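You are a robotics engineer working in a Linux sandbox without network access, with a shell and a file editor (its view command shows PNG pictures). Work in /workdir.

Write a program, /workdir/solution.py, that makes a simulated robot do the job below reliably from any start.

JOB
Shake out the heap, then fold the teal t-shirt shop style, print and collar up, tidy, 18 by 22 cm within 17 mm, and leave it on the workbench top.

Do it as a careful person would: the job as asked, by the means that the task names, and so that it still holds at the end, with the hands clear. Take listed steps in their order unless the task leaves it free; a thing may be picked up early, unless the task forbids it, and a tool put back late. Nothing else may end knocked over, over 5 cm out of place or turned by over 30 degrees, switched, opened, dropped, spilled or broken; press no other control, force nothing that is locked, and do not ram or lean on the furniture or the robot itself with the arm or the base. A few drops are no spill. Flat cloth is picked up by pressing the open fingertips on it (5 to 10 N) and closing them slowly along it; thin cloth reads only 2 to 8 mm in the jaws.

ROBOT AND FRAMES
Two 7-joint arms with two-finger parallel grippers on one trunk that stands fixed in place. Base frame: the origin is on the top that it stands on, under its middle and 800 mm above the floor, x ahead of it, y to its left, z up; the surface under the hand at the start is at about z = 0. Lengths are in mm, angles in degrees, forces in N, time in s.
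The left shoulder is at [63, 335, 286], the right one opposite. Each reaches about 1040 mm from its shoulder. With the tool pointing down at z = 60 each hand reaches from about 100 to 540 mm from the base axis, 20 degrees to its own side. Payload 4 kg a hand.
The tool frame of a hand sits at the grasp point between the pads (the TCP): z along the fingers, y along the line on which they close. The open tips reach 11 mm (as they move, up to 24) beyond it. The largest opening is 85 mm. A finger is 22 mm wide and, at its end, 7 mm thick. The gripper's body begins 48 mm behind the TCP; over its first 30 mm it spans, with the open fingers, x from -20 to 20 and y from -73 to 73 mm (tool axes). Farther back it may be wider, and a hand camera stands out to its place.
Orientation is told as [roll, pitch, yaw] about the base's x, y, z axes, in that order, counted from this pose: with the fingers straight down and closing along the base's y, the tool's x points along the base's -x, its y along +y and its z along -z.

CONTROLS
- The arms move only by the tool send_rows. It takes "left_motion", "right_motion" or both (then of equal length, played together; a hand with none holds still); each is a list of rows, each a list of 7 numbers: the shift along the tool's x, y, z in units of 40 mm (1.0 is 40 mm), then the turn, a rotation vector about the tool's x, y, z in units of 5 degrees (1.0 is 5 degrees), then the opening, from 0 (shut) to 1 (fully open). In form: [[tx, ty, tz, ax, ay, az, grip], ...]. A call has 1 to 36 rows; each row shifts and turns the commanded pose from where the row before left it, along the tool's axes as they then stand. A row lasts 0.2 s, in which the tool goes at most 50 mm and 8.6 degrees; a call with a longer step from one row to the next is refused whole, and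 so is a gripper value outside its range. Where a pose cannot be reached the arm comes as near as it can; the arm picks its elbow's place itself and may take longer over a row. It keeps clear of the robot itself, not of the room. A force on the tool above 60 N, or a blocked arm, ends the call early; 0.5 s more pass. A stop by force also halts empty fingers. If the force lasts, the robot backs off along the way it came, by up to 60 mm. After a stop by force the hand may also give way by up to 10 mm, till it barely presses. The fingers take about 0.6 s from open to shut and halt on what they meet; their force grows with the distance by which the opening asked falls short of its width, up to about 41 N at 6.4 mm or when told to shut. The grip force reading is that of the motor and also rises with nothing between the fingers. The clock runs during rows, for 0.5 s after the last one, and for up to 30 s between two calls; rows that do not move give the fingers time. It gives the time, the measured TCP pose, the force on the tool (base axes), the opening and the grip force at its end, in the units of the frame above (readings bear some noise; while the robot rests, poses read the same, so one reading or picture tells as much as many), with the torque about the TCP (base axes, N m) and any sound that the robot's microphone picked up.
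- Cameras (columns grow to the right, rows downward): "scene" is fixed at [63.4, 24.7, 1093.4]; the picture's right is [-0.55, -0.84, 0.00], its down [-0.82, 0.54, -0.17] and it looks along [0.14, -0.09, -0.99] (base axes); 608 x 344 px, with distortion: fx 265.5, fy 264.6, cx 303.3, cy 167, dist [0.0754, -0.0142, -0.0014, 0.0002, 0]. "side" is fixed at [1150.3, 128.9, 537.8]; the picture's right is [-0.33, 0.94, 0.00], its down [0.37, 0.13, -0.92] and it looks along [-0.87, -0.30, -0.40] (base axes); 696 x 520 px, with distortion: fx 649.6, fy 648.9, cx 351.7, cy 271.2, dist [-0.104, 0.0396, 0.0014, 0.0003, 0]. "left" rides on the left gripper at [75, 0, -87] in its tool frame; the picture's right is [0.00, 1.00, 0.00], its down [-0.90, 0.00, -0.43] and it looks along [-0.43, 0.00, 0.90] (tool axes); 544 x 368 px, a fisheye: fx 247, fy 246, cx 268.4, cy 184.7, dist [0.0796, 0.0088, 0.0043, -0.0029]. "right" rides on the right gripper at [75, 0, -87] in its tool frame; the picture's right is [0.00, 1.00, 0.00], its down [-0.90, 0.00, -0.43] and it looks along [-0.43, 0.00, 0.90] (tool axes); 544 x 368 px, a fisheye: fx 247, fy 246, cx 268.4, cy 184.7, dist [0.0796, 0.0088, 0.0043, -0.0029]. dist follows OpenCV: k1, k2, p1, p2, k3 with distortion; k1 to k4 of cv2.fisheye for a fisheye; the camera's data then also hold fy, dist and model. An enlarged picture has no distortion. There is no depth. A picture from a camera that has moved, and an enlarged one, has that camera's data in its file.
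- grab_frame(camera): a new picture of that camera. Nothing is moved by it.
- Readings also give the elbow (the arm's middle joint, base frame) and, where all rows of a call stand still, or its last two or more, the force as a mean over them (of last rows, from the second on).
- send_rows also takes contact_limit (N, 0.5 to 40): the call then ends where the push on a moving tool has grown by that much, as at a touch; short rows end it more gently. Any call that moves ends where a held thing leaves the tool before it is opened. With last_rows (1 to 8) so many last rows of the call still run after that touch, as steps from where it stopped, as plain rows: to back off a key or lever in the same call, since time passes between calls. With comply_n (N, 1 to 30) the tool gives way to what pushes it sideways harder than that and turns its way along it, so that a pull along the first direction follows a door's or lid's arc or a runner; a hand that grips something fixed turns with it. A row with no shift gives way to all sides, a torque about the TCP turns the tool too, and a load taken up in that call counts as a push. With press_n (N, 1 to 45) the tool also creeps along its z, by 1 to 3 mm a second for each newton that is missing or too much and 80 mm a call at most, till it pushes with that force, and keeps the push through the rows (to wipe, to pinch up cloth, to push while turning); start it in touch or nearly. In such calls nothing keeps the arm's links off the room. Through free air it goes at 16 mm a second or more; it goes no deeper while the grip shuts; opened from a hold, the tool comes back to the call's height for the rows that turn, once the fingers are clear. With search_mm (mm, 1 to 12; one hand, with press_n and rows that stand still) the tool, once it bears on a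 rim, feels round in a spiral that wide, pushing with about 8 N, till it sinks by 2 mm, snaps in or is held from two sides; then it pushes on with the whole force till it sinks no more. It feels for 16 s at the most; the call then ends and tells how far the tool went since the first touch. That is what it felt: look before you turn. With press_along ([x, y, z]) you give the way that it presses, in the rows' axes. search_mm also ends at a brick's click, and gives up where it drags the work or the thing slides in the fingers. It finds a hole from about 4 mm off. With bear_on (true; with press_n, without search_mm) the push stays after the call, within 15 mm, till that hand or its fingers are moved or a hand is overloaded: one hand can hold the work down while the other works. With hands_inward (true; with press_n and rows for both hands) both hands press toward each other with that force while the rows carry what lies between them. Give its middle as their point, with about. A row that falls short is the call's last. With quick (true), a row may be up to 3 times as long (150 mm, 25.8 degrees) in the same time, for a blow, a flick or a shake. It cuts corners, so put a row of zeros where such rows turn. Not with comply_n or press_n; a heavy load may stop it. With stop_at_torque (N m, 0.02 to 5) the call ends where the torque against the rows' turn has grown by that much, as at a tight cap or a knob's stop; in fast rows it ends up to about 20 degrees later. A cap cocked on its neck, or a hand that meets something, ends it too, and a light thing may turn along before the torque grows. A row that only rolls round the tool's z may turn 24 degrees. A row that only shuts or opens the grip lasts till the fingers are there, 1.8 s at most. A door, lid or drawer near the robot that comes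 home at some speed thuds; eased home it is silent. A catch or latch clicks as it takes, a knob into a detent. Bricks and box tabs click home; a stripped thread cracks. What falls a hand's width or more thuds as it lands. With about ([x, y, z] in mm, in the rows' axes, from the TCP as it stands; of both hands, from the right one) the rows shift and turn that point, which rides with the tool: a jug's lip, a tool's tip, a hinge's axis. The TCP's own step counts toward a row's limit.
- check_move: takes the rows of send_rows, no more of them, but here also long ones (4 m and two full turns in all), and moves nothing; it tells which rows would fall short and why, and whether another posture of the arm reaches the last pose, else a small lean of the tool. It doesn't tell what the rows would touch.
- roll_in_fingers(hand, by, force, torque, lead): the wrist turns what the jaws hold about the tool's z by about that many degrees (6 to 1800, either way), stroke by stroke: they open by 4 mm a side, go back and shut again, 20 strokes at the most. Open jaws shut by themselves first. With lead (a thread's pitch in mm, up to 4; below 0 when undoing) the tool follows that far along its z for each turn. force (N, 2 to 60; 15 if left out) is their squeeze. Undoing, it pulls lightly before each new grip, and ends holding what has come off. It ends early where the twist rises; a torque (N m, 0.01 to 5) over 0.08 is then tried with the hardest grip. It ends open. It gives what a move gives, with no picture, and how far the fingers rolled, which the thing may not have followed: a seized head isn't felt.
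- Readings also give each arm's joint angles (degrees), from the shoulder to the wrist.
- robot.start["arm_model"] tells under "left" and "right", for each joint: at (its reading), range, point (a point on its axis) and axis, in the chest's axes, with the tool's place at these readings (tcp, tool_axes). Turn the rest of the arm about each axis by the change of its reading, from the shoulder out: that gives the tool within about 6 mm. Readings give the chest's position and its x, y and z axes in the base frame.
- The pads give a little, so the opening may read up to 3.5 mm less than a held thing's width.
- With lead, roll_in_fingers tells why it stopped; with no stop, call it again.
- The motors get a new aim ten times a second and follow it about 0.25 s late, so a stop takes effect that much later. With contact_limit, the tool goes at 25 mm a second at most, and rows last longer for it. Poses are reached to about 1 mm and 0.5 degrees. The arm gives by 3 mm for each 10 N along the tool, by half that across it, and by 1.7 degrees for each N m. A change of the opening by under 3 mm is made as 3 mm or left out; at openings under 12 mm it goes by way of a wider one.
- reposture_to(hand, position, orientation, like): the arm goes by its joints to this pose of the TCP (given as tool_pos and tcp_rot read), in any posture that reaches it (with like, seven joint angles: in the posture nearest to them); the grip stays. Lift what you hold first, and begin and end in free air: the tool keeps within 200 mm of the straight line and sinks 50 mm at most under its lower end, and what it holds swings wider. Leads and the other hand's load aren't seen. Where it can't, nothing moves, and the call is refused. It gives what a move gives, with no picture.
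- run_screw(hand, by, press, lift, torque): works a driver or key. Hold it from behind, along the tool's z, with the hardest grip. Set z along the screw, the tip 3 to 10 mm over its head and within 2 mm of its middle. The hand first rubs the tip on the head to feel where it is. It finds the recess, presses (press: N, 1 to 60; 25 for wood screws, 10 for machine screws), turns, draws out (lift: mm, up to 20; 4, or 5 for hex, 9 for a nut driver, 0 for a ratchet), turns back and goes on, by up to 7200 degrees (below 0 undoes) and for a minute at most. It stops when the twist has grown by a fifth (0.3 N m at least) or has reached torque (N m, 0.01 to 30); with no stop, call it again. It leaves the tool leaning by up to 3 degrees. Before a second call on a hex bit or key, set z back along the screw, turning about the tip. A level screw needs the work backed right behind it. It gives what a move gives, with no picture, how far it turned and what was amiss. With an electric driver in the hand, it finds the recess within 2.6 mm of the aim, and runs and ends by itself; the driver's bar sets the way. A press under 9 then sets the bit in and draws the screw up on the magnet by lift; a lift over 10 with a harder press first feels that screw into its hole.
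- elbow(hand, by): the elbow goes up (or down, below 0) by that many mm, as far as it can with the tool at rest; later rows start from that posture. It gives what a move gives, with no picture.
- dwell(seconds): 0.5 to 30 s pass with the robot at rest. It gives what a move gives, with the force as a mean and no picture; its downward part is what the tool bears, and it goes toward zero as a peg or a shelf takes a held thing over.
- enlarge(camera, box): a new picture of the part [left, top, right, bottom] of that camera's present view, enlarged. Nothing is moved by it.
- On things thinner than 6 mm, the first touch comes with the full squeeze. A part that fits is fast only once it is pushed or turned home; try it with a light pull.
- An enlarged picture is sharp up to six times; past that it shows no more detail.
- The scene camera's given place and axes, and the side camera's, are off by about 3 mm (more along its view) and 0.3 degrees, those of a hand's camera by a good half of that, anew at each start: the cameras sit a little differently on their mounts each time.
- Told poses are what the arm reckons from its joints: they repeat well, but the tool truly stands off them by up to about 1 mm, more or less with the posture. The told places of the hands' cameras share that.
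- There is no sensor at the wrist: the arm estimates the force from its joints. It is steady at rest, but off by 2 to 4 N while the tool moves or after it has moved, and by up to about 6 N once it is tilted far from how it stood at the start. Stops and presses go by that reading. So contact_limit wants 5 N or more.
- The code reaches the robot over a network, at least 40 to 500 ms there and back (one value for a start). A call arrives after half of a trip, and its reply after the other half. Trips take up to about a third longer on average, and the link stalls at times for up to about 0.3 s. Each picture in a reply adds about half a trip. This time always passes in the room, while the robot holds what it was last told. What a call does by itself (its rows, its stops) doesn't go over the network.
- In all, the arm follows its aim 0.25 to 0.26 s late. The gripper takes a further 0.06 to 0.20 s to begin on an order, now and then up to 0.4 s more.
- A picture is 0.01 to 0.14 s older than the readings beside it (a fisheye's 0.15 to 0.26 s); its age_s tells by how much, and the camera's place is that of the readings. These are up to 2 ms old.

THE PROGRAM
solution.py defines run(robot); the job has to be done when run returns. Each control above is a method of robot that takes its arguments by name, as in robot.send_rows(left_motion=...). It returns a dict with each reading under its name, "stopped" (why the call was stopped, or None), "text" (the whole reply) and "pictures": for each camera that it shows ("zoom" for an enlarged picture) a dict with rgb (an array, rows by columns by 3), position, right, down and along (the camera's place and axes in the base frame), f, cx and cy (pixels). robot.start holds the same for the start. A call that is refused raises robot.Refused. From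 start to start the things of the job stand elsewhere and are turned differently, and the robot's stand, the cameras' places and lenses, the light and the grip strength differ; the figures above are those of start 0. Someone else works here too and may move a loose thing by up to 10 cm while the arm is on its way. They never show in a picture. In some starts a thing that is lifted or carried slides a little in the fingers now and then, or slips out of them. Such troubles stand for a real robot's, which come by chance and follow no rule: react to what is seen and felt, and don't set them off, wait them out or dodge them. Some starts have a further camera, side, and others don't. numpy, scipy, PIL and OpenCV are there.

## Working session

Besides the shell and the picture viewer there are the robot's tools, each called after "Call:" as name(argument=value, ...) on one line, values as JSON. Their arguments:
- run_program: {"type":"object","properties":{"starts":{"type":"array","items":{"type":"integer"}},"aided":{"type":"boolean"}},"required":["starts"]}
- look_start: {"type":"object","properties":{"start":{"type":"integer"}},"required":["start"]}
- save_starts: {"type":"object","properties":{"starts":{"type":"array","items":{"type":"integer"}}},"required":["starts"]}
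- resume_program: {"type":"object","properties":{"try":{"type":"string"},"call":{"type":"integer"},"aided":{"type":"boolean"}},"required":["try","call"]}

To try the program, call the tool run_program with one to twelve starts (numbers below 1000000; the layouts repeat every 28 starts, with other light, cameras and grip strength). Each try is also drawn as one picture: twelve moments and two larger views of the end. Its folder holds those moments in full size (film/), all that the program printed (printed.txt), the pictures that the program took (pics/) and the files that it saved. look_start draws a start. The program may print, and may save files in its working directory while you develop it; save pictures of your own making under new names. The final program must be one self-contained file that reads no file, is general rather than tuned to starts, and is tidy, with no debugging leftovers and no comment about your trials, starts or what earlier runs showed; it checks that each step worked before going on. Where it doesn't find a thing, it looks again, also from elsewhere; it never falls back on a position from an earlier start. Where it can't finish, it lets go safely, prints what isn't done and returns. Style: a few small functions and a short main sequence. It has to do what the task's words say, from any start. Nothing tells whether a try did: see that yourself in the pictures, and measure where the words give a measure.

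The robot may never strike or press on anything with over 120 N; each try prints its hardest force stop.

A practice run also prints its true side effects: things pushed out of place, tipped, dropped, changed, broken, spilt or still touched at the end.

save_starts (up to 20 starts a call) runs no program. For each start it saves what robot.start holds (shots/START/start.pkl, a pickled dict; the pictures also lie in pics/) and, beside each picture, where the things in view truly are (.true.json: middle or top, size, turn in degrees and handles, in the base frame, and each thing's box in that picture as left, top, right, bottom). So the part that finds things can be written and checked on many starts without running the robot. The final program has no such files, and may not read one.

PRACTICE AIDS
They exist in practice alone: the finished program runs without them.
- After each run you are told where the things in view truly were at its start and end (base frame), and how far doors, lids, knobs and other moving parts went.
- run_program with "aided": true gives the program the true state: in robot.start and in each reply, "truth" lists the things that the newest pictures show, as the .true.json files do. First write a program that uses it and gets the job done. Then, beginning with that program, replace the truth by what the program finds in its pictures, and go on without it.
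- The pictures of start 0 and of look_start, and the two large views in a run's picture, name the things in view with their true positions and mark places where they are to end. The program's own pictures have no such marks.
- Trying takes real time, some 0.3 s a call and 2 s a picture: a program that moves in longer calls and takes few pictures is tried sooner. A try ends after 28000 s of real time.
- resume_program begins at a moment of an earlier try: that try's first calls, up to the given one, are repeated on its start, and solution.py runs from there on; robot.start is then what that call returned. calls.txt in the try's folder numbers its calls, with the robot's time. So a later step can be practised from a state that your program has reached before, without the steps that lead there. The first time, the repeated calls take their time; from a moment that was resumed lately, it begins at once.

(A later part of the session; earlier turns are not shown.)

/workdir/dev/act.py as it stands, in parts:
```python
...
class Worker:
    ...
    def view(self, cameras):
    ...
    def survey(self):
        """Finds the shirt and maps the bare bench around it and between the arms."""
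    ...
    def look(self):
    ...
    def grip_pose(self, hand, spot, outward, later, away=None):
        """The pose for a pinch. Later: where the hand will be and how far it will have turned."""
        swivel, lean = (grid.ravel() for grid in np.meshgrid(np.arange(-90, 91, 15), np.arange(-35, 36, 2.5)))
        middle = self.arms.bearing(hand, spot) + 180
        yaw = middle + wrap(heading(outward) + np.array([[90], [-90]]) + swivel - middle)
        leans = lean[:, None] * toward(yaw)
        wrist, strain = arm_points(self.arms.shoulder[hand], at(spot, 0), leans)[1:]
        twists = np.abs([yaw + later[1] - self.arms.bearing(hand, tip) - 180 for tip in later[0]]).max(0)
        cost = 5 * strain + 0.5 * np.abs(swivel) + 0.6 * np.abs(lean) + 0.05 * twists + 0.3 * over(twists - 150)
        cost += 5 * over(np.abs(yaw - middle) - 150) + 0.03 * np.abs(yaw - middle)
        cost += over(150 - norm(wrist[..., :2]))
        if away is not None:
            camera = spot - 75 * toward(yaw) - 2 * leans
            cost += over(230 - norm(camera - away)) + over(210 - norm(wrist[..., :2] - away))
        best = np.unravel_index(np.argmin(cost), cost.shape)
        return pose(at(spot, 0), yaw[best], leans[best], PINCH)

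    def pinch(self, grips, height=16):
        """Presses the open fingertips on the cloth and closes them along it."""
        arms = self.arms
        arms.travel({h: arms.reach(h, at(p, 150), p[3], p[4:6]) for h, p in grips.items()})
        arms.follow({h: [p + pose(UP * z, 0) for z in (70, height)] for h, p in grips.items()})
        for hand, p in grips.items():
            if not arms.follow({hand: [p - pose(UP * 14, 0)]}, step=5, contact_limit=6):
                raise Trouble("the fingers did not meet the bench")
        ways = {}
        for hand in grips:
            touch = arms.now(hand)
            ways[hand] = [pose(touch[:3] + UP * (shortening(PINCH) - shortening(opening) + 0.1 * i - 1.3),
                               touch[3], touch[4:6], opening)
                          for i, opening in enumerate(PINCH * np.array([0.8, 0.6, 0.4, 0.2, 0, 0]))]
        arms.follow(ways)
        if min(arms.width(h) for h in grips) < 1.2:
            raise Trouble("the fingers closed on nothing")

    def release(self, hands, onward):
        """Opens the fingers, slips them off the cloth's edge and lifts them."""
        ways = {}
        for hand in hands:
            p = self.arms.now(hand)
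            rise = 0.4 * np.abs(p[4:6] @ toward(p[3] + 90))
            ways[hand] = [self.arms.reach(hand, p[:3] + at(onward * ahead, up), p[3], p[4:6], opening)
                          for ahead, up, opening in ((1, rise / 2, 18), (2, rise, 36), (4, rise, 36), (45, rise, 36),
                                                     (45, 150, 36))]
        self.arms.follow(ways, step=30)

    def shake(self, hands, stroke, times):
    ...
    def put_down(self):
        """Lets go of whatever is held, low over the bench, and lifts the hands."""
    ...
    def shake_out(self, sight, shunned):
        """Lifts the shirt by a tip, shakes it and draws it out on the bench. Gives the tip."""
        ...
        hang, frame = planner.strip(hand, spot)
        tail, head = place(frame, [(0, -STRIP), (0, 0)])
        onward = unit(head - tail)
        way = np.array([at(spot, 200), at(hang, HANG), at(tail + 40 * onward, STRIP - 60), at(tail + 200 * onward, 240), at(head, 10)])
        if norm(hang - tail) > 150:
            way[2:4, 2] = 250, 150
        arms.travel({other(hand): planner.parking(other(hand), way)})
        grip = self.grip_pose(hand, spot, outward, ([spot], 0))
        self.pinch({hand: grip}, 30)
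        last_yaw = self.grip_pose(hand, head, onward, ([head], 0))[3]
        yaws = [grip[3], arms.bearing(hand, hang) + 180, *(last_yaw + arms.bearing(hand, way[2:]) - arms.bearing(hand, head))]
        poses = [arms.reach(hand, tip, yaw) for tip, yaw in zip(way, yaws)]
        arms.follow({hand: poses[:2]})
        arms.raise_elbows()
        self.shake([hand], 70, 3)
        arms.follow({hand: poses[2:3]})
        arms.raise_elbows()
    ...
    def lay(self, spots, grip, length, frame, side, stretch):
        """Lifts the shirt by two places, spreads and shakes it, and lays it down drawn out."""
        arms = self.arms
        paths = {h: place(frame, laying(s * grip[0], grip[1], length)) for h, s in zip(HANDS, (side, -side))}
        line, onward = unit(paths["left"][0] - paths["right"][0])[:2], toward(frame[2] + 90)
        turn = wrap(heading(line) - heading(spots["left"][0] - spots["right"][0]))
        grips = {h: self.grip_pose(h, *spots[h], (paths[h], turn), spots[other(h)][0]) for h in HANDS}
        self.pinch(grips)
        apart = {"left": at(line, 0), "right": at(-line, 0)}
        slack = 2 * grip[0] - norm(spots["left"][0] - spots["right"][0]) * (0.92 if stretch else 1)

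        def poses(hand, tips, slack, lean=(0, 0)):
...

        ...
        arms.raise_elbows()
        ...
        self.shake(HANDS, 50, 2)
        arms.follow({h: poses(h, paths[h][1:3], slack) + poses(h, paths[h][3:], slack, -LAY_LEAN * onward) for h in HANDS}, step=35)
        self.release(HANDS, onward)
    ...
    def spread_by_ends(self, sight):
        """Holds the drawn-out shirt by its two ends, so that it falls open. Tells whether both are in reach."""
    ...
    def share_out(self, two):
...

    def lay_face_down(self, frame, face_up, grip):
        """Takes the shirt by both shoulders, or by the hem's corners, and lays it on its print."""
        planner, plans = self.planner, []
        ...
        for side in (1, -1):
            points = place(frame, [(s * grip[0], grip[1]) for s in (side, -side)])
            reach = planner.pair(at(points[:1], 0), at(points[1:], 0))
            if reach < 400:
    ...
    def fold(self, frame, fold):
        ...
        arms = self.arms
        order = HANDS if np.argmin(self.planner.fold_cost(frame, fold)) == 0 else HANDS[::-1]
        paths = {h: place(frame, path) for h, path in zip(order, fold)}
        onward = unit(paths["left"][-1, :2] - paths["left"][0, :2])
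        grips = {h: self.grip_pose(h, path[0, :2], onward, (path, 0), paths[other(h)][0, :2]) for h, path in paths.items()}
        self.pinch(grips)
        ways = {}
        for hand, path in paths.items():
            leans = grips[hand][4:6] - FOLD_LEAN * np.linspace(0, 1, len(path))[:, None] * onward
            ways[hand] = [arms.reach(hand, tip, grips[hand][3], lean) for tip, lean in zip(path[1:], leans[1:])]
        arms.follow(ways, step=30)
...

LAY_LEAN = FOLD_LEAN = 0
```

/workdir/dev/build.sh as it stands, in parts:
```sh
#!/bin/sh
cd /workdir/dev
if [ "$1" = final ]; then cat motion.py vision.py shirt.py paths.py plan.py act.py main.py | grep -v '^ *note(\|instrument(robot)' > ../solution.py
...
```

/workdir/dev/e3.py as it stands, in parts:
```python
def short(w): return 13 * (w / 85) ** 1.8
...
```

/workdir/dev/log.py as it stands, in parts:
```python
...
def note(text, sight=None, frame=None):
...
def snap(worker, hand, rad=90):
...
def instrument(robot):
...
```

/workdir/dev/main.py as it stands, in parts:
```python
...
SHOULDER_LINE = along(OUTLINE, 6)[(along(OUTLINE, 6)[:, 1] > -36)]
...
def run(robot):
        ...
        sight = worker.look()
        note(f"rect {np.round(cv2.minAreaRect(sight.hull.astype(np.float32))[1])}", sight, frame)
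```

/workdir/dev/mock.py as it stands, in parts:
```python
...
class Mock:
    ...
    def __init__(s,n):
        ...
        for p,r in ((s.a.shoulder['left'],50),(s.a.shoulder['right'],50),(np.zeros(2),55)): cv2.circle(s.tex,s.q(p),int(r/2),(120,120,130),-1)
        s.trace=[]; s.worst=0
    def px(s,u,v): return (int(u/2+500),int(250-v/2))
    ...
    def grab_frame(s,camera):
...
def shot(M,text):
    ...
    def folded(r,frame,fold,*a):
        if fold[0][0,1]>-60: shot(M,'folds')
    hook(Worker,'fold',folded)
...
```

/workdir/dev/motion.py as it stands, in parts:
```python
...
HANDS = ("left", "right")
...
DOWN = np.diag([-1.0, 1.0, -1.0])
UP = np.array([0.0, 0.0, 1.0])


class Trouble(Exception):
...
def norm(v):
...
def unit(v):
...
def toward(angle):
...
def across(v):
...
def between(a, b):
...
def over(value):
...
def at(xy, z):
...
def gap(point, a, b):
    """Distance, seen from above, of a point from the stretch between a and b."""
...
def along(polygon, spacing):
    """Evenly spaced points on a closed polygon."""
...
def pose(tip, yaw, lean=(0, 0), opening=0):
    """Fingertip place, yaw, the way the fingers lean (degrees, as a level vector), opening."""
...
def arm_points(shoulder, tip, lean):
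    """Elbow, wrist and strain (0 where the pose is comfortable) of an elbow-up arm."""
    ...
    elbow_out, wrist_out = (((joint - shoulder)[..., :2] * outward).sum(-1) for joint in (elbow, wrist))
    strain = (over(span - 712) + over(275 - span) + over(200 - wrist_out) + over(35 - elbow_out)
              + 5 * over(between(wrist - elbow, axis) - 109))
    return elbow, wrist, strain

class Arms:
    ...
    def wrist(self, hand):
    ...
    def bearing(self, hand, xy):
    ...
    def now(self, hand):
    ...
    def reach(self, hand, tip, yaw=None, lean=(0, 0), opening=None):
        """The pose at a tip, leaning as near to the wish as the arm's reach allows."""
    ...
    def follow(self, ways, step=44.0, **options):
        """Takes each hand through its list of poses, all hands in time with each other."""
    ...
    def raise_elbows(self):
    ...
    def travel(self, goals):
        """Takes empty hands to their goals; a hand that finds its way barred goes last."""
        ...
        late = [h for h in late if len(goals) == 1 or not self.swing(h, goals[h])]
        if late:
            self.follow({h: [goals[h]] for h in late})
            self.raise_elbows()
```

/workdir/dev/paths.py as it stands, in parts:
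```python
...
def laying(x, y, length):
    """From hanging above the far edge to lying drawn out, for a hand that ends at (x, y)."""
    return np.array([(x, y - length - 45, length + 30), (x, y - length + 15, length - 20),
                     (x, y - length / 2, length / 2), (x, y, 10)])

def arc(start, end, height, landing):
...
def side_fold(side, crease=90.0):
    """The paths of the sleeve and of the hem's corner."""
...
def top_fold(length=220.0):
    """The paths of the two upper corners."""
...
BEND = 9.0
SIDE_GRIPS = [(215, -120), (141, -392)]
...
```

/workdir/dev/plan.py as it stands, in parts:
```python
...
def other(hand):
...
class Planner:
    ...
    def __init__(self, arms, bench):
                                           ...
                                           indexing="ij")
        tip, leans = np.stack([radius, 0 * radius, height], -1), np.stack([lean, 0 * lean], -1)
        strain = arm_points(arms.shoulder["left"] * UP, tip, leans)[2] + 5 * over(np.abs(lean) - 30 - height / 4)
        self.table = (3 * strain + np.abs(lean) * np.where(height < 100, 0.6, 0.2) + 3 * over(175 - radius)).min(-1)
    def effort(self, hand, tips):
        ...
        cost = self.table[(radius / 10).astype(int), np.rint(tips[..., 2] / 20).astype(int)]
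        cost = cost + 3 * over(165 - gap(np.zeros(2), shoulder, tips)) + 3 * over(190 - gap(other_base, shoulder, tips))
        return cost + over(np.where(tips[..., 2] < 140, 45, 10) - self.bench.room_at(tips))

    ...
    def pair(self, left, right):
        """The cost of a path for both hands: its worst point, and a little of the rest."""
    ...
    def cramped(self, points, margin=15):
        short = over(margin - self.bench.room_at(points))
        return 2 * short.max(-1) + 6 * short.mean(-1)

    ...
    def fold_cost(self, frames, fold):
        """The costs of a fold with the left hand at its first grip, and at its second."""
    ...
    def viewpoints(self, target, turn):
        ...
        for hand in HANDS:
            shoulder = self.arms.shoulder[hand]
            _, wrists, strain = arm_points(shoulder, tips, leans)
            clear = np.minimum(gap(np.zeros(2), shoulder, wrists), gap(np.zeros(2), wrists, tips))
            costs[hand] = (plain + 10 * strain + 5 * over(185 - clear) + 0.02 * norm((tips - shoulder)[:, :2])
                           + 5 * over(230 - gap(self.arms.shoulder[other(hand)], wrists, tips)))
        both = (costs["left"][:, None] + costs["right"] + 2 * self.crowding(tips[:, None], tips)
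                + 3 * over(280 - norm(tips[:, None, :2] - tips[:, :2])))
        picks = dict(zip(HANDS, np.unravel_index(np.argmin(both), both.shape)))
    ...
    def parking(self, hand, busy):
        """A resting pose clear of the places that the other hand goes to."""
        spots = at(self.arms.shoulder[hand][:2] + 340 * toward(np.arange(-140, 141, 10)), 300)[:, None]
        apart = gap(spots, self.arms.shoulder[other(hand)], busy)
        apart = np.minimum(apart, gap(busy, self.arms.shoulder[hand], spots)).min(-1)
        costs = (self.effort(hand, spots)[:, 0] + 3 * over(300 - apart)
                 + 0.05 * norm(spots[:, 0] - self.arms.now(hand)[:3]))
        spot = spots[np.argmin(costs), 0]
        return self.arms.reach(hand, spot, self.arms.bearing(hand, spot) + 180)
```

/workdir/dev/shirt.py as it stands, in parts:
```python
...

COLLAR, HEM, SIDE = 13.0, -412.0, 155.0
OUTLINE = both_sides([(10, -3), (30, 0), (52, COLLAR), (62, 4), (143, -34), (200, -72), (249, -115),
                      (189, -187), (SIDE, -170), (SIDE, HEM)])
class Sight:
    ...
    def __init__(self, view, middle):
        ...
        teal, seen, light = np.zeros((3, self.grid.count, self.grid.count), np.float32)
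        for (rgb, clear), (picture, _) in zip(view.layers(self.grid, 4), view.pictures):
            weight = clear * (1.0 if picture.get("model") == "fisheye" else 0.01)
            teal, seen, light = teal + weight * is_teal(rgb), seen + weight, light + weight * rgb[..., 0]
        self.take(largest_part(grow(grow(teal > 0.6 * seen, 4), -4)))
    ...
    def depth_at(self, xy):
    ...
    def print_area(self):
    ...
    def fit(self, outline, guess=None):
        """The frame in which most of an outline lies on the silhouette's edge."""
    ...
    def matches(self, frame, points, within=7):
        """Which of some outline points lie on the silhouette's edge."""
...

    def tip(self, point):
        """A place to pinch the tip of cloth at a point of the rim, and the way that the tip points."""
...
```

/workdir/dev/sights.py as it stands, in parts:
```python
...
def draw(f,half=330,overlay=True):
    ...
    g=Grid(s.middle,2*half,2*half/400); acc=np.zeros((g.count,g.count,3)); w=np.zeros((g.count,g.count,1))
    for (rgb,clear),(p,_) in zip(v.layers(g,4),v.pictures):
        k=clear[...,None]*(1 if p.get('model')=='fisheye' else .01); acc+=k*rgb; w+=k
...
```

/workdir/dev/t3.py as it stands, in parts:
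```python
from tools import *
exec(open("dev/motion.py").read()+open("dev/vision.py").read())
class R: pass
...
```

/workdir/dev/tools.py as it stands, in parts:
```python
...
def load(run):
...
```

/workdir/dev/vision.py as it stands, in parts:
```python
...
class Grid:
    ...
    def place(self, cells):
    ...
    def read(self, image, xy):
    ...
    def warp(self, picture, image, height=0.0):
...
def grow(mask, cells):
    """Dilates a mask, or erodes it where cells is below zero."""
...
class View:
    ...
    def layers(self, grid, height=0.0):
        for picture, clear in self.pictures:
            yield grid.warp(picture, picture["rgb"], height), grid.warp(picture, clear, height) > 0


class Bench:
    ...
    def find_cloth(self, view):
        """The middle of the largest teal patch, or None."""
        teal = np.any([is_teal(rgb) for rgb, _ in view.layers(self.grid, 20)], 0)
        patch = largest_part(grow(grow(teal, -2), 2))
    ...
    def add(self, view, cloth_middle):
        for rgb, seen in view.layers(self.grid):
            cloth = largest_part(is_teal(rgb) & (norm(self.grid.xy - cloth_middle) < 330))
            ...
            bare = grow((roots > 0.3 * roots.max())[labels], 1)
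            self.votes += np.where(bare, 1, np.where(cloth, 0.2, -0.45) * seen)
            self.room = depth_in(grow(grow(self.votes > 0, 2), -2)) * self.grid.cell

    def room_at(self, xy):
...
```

View /workdir/v/a.png

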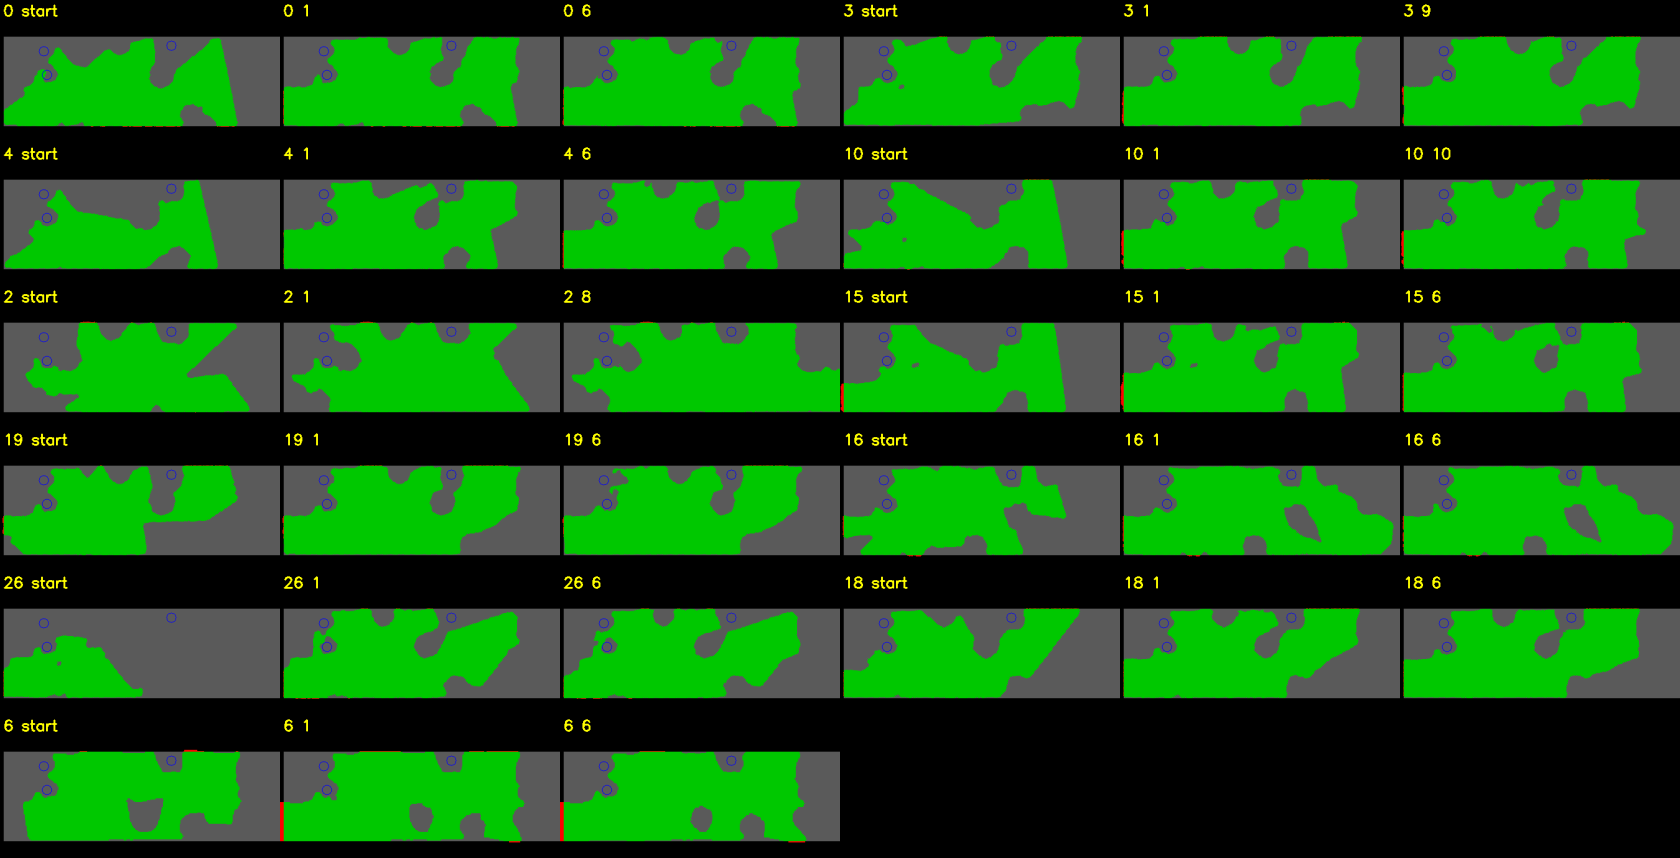

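```bash
cd /workdir && python3 - <<'E'
def sub(f,*pairs):
    s=open(f).read()
    for a,b in zip(pairs[::2],pairs[1::2]):
        assert a in s,(f,a); s=s.replace(a,b)
    open(f,'w').write(s)
sub('dev/vision.py',
'''        for picture, clear in self.pictures:
            yield grid.warp(picture, picture["rgb"], height), grid.warp(picture, clear, height) > 0
''','''        """Each picture on a grid: its colours, where they count, and whether a hand's camera took it."""
        for picture, clear in self.pictures:
            yield (grid.warp(picture, picture["rgb"], height), grid.warp(picture, clear, height) > 0,
                   picture.get("model") == "fisheye")
''',
"for rgb, _ in view.layers(self.grid, 20)","for rgb, _, _ in view.layers(self.grid, 20)",
"for rgb, seen in view.layers(self.grid):","for rgb, seen, close in view.layers(self.grid):",
"np.where(bare, 1, np.where(cloth, 0.2, -0.45) * seen)","np.where(bare, 1, np.where(cloth, 0.2, -0.45) * seen) * (1 if close else 0.3)",
"grow(grow(self.votes > 0, 2), -2)","grow(grow(self.votes > 0, 3), -3)")
sub('dev/shirt.py',
'''        for (rgb, clear), (picture, _) in zip(view.layers(self.grid, 4), view.pictures):
            weight = clear * (1.0 if picture.get("model") == "fisheye" else 0.01)
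''','''        for rgb, clear, close in view.layers(self.grid, 4):
            weight = clear * (1.0 if close else 0.01)
''',"13.0, -412.0, 155.0","13.0, -418.0, 155.0")
sub('dev/sights.py',"for (rgb,clear),(p,_) in","for (rgb,clear,_),(p,_) in")
sub('dev/motion.py',
'''    strain = (over(span - 712) + over(275 - span) + over(200 - wrist_out) + over(35 - elbow_out)
              + 5 * over(between(wrist - elbow, axis) - 109))
''','''    mast = np.minimum(gap(MAST, wrist, tip), gap(MAST, wrist, elbow))
    strain = (over(span - 712) + over(275 - span) + over(200 - wrist_out) + over(35 - elbow_out)
              + 5 * over(between(wrist - elbow, axis) - 109) + over(130 - mast))
''',"UP = np.array([0.0, 0.0, 1.0])\n","UP = np.array([0.0, 0.0, 1.0])\nMAST = np.zeros(2)        # the camera's mast stands between the arms\n",
'''        if late:
            self.follow({h: [goals[h]] for h in late})
            self.raise_elbows()
''','''        for hand in late:
            ends = np.array([self.now(hand), goals[hand]])
            radii, bearings = norm(ends[:, :2] - self.shoulder[hand][:2]), self.bearing(hand, ends)
            way = np.linspace(*ends, 5)
            way[:, :2] = self.shoulder[hand][:2] + np.linspace(*radii, 5)[:, None] * toward(np.linspace(*bearings, 5))
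            for p in way[1:]:
                self.follow({hand: [self.reach(hand, p[:3], p[3], p[4:6])]})
                self.raise_elbows()
''')
sub('dev/plan.py',
'''        tip, leans = np.stack([radius, 0 * radius, height], -1), np.stack([lean, 0 * lean], -1)
        strain = arm_points(arms.shoulder["left"] * UP, tip, leans)[2]''','''        shoulder, ahead = arms.shoulder["left"], np.array([1.0, 0.0])
        tips = at(shoulder[:2] + radius[..., None] * ahead, height)
        strain = arm_points(shoulder, tips, lean[..., None] * ahead)[2]''',
"gap(np.zeros(2), shoulder, tips)","gap(MAST, shoulder, tips)",
"return cost + over(np.where(tips[..., 2] < 140, 45, 10) - self.bench.room_at(tips))",
"room = self.bench.room_at(tips)\n        return cost + np.where(tips[..., 2] < 140, 3 * over(48 - room), 1.5 * over(30 - room))",
"gap(np.zeros(2), shoulder, wrists), gap(np.zeros(2), wrists, tips)","gap(MAST, shoulder, wrists), gap(MAST, wrists, tips)",
'''        spots = at(self.arms.shoulder[hand][:2] + 340 * toward(np.arange(-140, 141, 10)), 300)[:, None]
        apart = gap(spots, self.arms.shoulder[other(hand)], busy)
        apart = np.minimum(apart, gap(busy, self.arms.shoulder[hand], spots)).min(-1)
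        costs = (self.effort(hand, spots)[:, 0] + 3 * over(300 - apart)
                 + 0.05 * norm(spots[:, 0] - self.arms.now(hand)[:3]))
''','''        shoulder = self.arms.shoulder[hand]
        spots = at(shoulder[:2] + 330 * toward(np.sign(shoulder[1]) * np.arange(-50, 101, 10)), 330)[:, None]
        apart = np.minimum(gap(spots, self.arms.shoulder[other(hand)], busy), gap(busy, shoulder, spots)).min(-1)
        behind = -np.sign(self.arms.open_side(spots[:, 0])) if False else 0
        costs = (3 * over(280 - apart) + 0.4 * over(-self.bench.room_at(spots[:, 0]))
                 + 0.05 * norm(spots[:, 0] - self.arms.now(hand)[:3]))
'''.replace("        behind = -np.sign(self.arms.open_side(spots[:, 0])) if False else 0\n",""))
sub('dev/paths.py',"(x, y - length / 2, length / 2), (x, y, 10)])","(x, y - length / 2, length / 2), (x, y, 10), (x, y + 35, 10)])")
sub('dev/act.py',
"poses(h, paths[h][3:], slack, -LAY_LEAN * onward)","poses(h, paths[h][3:4], slack)",
"        cost += over(150 - norm(wrist[..., :2]))\n","",
'''        arms.follow({h: [p + pose(UP * z, 0) for z in (70, height)] for h, p in grips.items()})
''','''        arms.follow({h: [p + pose(UP * z, 0) for z in (110, 85, 65, 48, 32, height)] for h, p in grips.items()})
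''',"self.pinch({hand: grip}, 30)","self.pinch({hand: grip}, 24)",
"            leans = grips[hand][4:6] - FOLD_LEAN * np.linspace(0, 1, len(path))[:, None] * onward\n","",
"[arms.reach(hand, tip, grips[hand][3], lean) for tip, lean in zip(path[1:], leans[1:])]","[arms.reach(hand, tip, grips[hand][3], grips[hand][4:6]) for tip in path[1:]]",
"\n\nLAY_LEAN = FOLD_LEAN = 0\n","",
"        arms.follow({h: poses(h, paths[h][1:3], slack) + poses(h, paths[h][3:4], slack) for h in HANDS}, step=35)\n",
"        arms.follow({h: poses(h, ending(paths[h], apart[h], onward, stretch), slack) for h in HANDS}, step=35)\n",
'''    def lay_face_down(self, frame, face_up, grip):''','''    def lay_face_down(self, sight, frame, face_up, grip):''',
'''            points = place(frame, [(s * grip[0], grip[1]) for s in (side, -side)])
''','''            points = np.array([sight.edge(p, outward) for p in place(frame, [(s * grip[0], grip[1]) for s in (side, -side)])])
''',
'''        order = HANDS if np.argmin(self.planner.fold_cost(frame, fold)) == 0 else HANDS[::-1]
        paths = {h: place(frame, path) for h, path in zip(order, fold)}
        onward = unit(paths["left"][-1, :2] - paths["left"][0, :2])
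        grips = {h: self.grip_pose(h, path[0, :2], onward, (path, 0), paths[other(h)][0, :2]) for h, path in paths.items()}
''','''        fold = [place(frame, path) for path in fold]
        onward = unit(fold[0][-1, :2] - fold[0][0, :2])
        if len(fold) == 2:
            paths = dict(zip(HANDS, min((fold, fold[::-1]), key=lambda pair: self.planner.pair(*pair))))
        else:
            hand = min(HANDS, key=lambda h: self.planner.effort(h, fold[0]).max())
            paths = {hand: fold[0]}
            arms.travel({other(hand): self.planner.parking(other(hand), fold[0])})
        grips = {h: self.grip_pose(h, path[0, :2], onward, (path, 0), paths[other(h)][0, :2] if len(fold) == 2 else None)
                 for h, path in paths.items()}
''',"        arms.follow(ways, step=30)\n        self.release(HANDS, onward)","        arms.follow(ways, step=30)\n        self.release(paths, onward)")
sub('dev/shirt.py','''    def tip(self, point):''','''    def edge(self, point, outward, span=25):
        """The place to pinch the cloth's edge, sought from a point along the way outward."""
        line = point + np.arange(-span, span, 2)[:, None] * outward
        inside = np.flatnonzero(self.depth_at(line + 14 * outward) > 0)
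        return line[inside[-1] if len(inside) else 0]

    def tip(self, point):''')
E
cat > dev/sub.py <<'E'
def sub(f,*pairs):
    f='/workdir/dev/'+f; s=open(f).read()
    for a,b in zip(pairs[::2],pairs[1::2]):
        assert a in s,(f,a); s=s.replace(a,b)
    open(f,'w').write(s)
E
python3 - <<'E' > dev/ids.txt
import glob,json
d={}
for s in range(28):
    t=[t for f in glob.glob(f'/workdir/shots/{s}/pics/*.true.json') for t in json.load(open(f))['things'] if 'shirt' in t['name']][0]
    d[s]=tuple(int(x) for x in t['centre'][:2])
print('IDS =',d)
print("def start_id(robot):\n    c = [t for t in robot.start['truth'] if 'shirt' in t['name']][0]['centre'][:2]\n    return min(IDS, key=lambda s: norm(np.subtract(IDS[s], c)))")
E
cat dev/ids.txt >> dev/log.py
cat > dev/x2.py <<'E'


def ending(path, apart, onward, stretch):
    end, on = path[3], at(onward, 0)
    if stretch or TRICK == 'plain': return path[1:4]
    if TRICK == 'inward': return [path[1], path[2], end - 130 * on + UP * 140, end - 30 * on - 55 * apart + UP * 12, end - 10 * on - 55 * apart + UP * 4, end]
    if TRICK == 'back': return [path[1], path[2], end - 60 * on + UP * 110, end + UP * 90, end - 45 * on + UP * 8, end]
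def both(worker, frame, paths):
    paths = [place(frame, p) for p in paths]
    return dict(zip(HANDS, min((paths, paths[::-1]), key=lambda pair: worker.planner.pair(*pair))))
def wipe(worker, sight, frame):
    a = worker.arms
    paths = both(worker, frame, [[(s * 95, -85, 6), (s * 160, -110, 6), (s * 262, -168, 6)] for s in (1, -1)])
    g = {h: worker.grip_pose(h, p[0, :2], across(unit(p[-1, :2] - p[0, :2])), (p, 0), paths[other(h)][0, :2]) for h, p in paths.items()}
    a.travel({h: a.reach(h, at(p, 150), p[3], p[4:6]) for h, p in g.items()})
    a.follow({h: [a.reach(h, t, g[h][3], g[h][4:6], 26) for t in (at(p[0], 60), at(p[0], 30), *p, at(p[-1], 150))] for h, p in paths.items()}, step=22)
def pull(worker, sight, frame):
    a = worker.arms; spots = []
    for s in (1, -1):
        out = toward(frame[2] + (-20 if s > 0 else 200)); spots.append((sight.edge(place(frame, [(s * 190, -112)])[0], out, 60), out))
    spots = worker.share_out(spots)[1]
    g = {h: worker.grip_pose(h, *spots[h], ([spots[h][0]], 0)) for h in HANDS}
    worker.pinch(g, 24)
    out = {h: at(unit(spots[h][0] - spots[other(h)][0]), 0) for h in HANDS}
    a.follow({h: [a.reach(h, at(g[h], 55), g[h][3], g[h][4:6])] for h in HANDS})
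    a.follow({h: [a.reach(h, at(g[h], 55) + out[h] * 70, g[h][3], g[h][4:6])] for h in HANDS}, step=8, contact_limit=5)
    snap(worker, 'left', 110)
    a.follow({h: [a.reach(h, at(a.now(h), 10) - out[h] * 4, g[h][3], g[h][4:6])] for h in HANDS}, step=20)
    worker.release(HANDS, {h: o[:2] for h, o in out.items()})
def pat(worker, sight, frame):
    a = worker.arms
    spots = place(frame, [(x, y, 0) for x, y in ((-50, -235), (50, -235), (50, -340), (-50, -340))])
    h = min(HANDS, key=lambda h: worker.planner.effort(h, spots).max())
    a.travel({other(h): worker.planner.parking(other(h), spots)})
    g = worker.grip_pose(h, spots[0, :2], toward(frame[2]), (spots, 0)); a.travel({h: a.reach(h, at(g, 150), g[3], g[4:6])})
    a.follow({h: [a.reach(h, at(p, z), g[3], g[4:6], 50) for p in spots for z in (70, 30, 14, 13, 70)] + [a.reach(h, at(spots[-1], 150))]}, step=25)
def status(worker, text):
    sight = worker.look(); frame = sight.fit(OUTLINE)
    note(f"{text} {sight.matches(frame, along(OUTLINE, 6), 10).mean():.2f}", sight, frame)
    return sight, frame
HEM_LINE = along(OUTLINE, 6)[along(OUTLINE, 6)[:, 1] < -340]
TABLE = {0: (125, 'plain', 'wp', 2), 3: (125, 'inward', 'pw', 1), 4: (165, 'plain', 'w', 2), 10: (195, 'plain', 'w', 1), 2: (195, 'back', 'p', 2), 15: (220, 'back', 'w', 1),
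         19: (125, 'plain', 'pw', 1), 16: (165, 'inward', 'p', 2), 26: (165, 'back', 'w', 1), 18: (125, 'inward', 'wp', 2), 7: (195, 'plain', 'p', 2), 5: (125, 'plain', 'wp', 1)}
def run(robot):
    global TRICK
    robot = instrument(robot); k = start_id(robot) if 'truth' in robot.start else 0
    hold, TRICK, fixes, hands = TABLE[k]
    worker = Worker(robot); sight = worker.survey(); last, shunned = None, []
    for _ in range(6):
        try:
            frame = sight.fit(OUTLINE); share = sight.matches(frame, along(OUTLINE, 6), 10).mean(); face_up = sight.print_area() > 600
            shoulders = sight.matches(frame, SHOULDER_LINE, 11).mean()
            note(f"area {sight.area} share {share:.2f} shoulders {shoulders:.2f} print {sight.print_area()} last {last}", sight, frame)
            if last == 'shoulders' and share > 0.55 and not face_up: break
            if shoulders > 0.8 and share > 0.45 and worker.lay_face_down(sight, frame, face_up, np.array([hold, np.interp(hold, OUTLINE[3:7, 0], OUTLINE[3:7, 1]) - 14])): last = 'shoulders'
            elif share > 0.5 and sight.matches(frame, HEM_LINE, 11).mean() > 0.85 and worker.lay_face_down(sight, frame, face_up, np.array([138., HEM + 14])): last = 'hem'
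            elif last == "tip" and norm(np.subtract(*sight.ends())) > 400 and worker.spread_by_ends(sight): last = "ends"
            else: shunned = [worker.shake_out(sight, shunned)]; last = "tip"
        except Trouble as trouble:
            print("over:", str(trouble)[:70]); worker.put_down(); last = None
        sight = worker.look()
    else: return
    def attempt(f, *a):
        try: f(*a)
        except Trouble as trouble: print(f.__name__, str(trouble)[:70]); worker.put_down()
    for c in fixes:
        attempt({'w': wipe, 'p': pull}[c], worker, sight, frame); sight, frame = status(worker, c)
    for side in (1, -1):
        out = side * toward(frame[2]); x = (sight.edge(place(frame, [(side * 190, -112)])[0], out, 60) - frame[:2]) @ out
        SIDE_GRIPS[:] = (x, -112), (141, HEM + 20)
        fold = side_fold(side)
        for part in ([fold] if hands == 2 else [fold[1:], fold[:1]]): attempt(worker.fold, frame, part)
        sight = worker.look(); clipped = np.clip(OUTLINE, [-90 if side < 0 else -999, -999], [90, 999]); frame = sight.fit(clipped, frame)
        note(f"rect {np.round(cv2.minAreaRect(sight.hull.astype(np.float32))[1])}", sight, frame)
    attempt(worker.fold, frame, top_fold() if hands == 2 else [arc((0, -17), (0, 2 * (COLLAR - 220) + 17 - 2 * BEND), 150, 20)])
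    sight = worker.look(); note(f"rect {np.round(cv2.minAreaRect(sight.hull.astype(np.float32))[1])}", sight, frame); robot.grab_frame(camera='side')
    attempt(pat, worker, sight, frame)
    sight = worker.look(); note(f"rect {np.round(cv2.minAreaRect(sight.hull.astype(np.float32))[1])}", sight, frame)
E
python3 - <<'E'
import sys; sys.path.insert(0,'/workdir/dev')
from sub import sub
sub('act.py',"at(onward * ahead, up)","at((onward[hand] if isinstance(onward, dict) else onward) * ahead, up)")
sub('mock.py',"if fold[0][0,1]>-60: shot(M,'folds')","if fold[0][0,1]>-60: shot(M,'folds')")
E
dev/build.sh x2.py; sed -i "s/^        s.trace=\[\]; s.worst=0/        s.trace=[]; s.worst=0; s.start['truth']=[sh]/" dev/mock.py; rm -f v/a.png; python3 dev/mock.py 0 3 2 15 16 18 2>&1 | tail -20
```

```text
  0 tip [];  lay 125 [];  lay 92 [];  folds [];
0: sim 226 cpu 19
  3 tip ['r strain 0 j7 -173 z 293'];  lay 125 [];  lay 92 [];  folds [];
3: sim 250 cpu 18
  2 tip [];  lay 87 [];  lay 179 ['l strain 0 j7 295 z 365', 'l strain 0 j7 404 z 10', 'l strain 0 j7 515 z 10'];  folds [];
2: sim 236 cpu 16
  15 tip ['r strain 28 j7 170 z 305'];  lay 164 [];  lay 535 [];  folds [];
15: sim 227 cpu 15
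  16 tip [];  lay 57 [];  lay 123 [];  folds [];
16: sim 211 cpu 15
  18 tip ['r strain 0 j7 177 z 305'];  lay 164 [];  lay 284 [];  folds [];
18: sim 227 cpu 15
```

View /workdir/v/a.png

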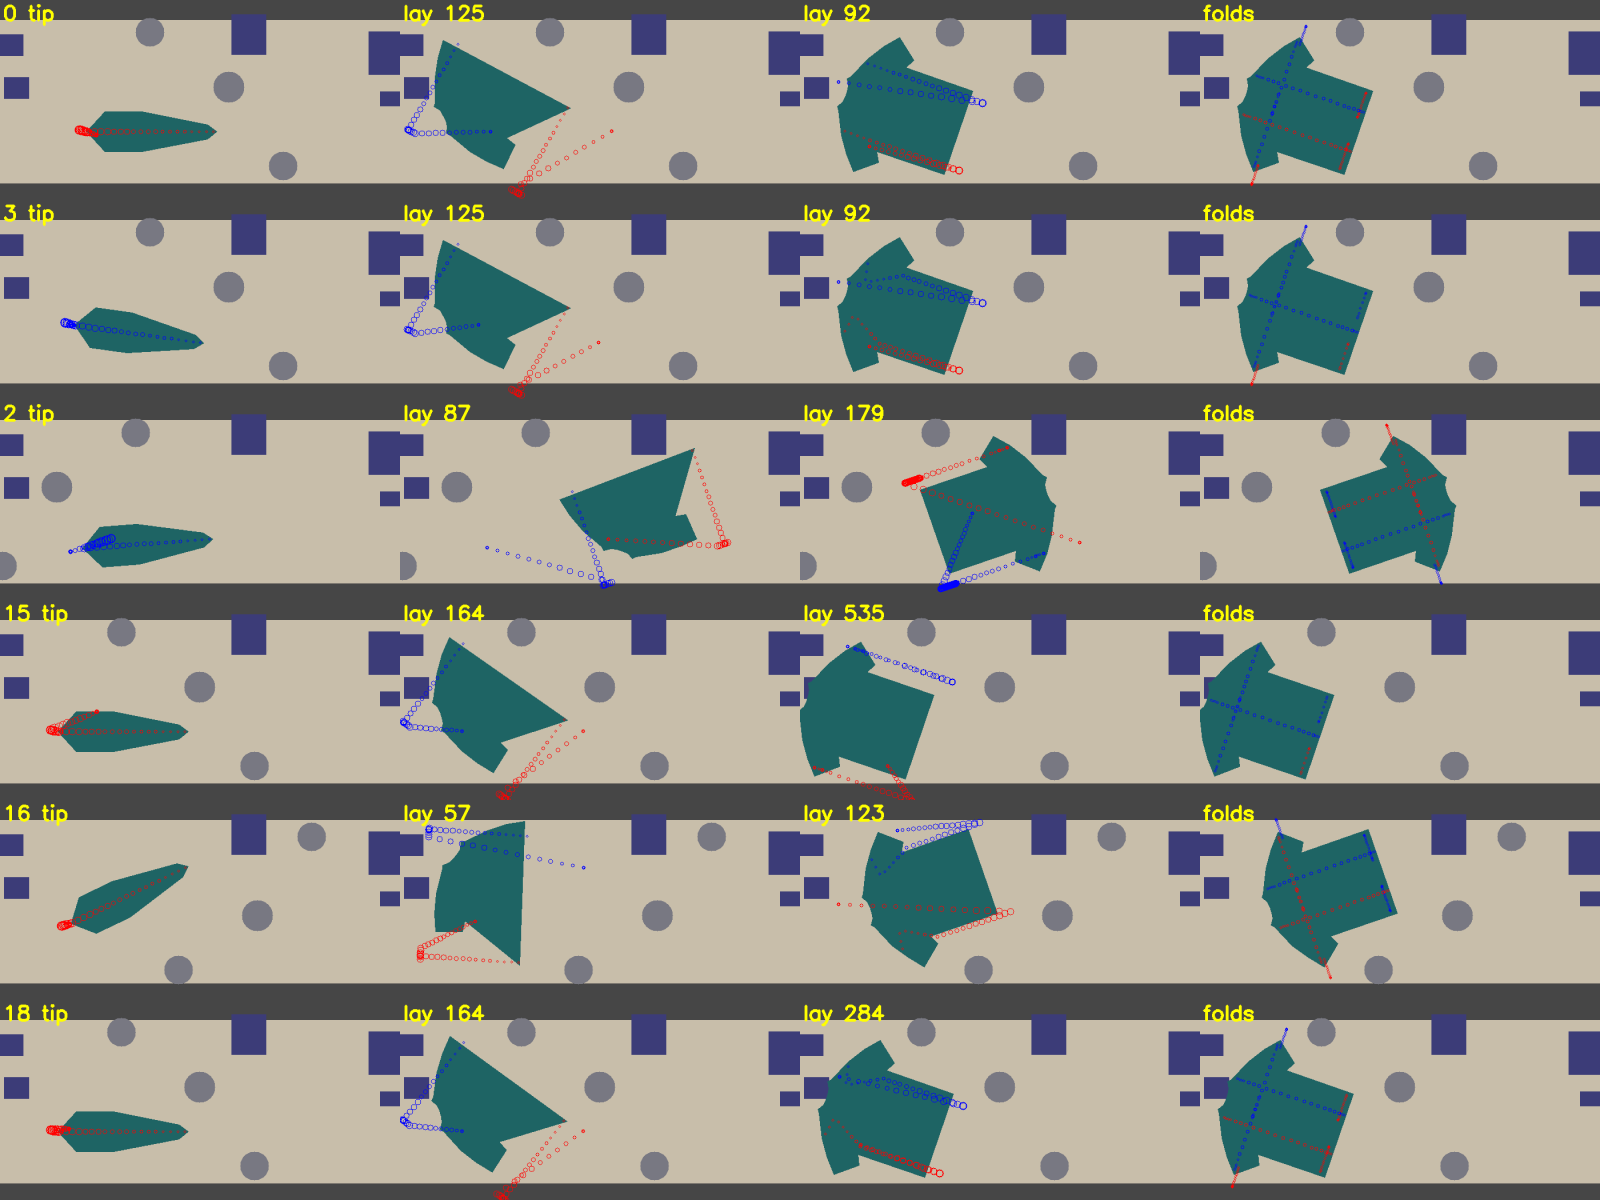

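```bash
cd /workdir && python3 - <<'E'
import sys; sys.path.insert(0,'/workdir/dev')
from sub import sub
import re
sub('plan.py',"        cost = cost + 3 * over(165 - gap(MAST, shoulder, tips)) + 3 * over(190 - gap(other_base, shoulder, tips))\n",
"        mast = gap(MAST, shoulder, tips)\n        cost = cost + over(170 - mast) + 4 * over(135 - mast) + 3 * over(190 - gap(other_base, shoulder, tips))\n",
"return 2 * short.max(-1) + 6 * short.mean(-1)","return 3 * short.max(-1) + 8 * short.mean(-1)")
sub('motion.py',"over(130 - mast)","over(120 - mast)")
sub('paths.py',"(x, y - length - 45, length + 30), (x, y - length + 15, length - 20)","(x, y - length - 30, length + 30), (x, y - length + 20, length - 20)")
s=open('dev/x2.py').read()
s=re.sub(r"TABLE = \{.*?\}\n","""TABLE = {0: (125, 'plain', 'wp', 2), 3: (125, 'inward', 'pw', 1), 5: (165, 'plain', 'w', 2), 12: (195, 'plain', 'w', 1), 2: (195, 'back', 'p', 2), 13: (220, 'back', 'w', 1),
         4: (125, 'plain', 'pw', 1), 16: (165, 'inward', 'p', 2), 19: (165, 'back', 'w', 1), 10: (125, 'inward', 'wp', 2)}
""",s,flags=re.S)
open('dev/x2.py','w').write(s)
E
dev/build.sh x2.py; python3 dev/mock.py 0 4 10 13 2>&1 | tail -20
```

```text
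  0 tip [];  lay 97 [];  lay 63 [];  folds [];
0: sim 226 cpu 17
  4 tip ['r strain 0 j7 173 z 266'];  lay 150 [];  lay 209 [];  folds [];
4: sim 250 cpu 16
  10 tip ['r strain 0 j7 174 z 274'];  lay 150 [];  lay 210 [];  folds [];
10: sim 226 cpu 16
  13 tip [];  lay 97 [];  lay 265 [];  folds [];
13: sim 225 cpu 15
```

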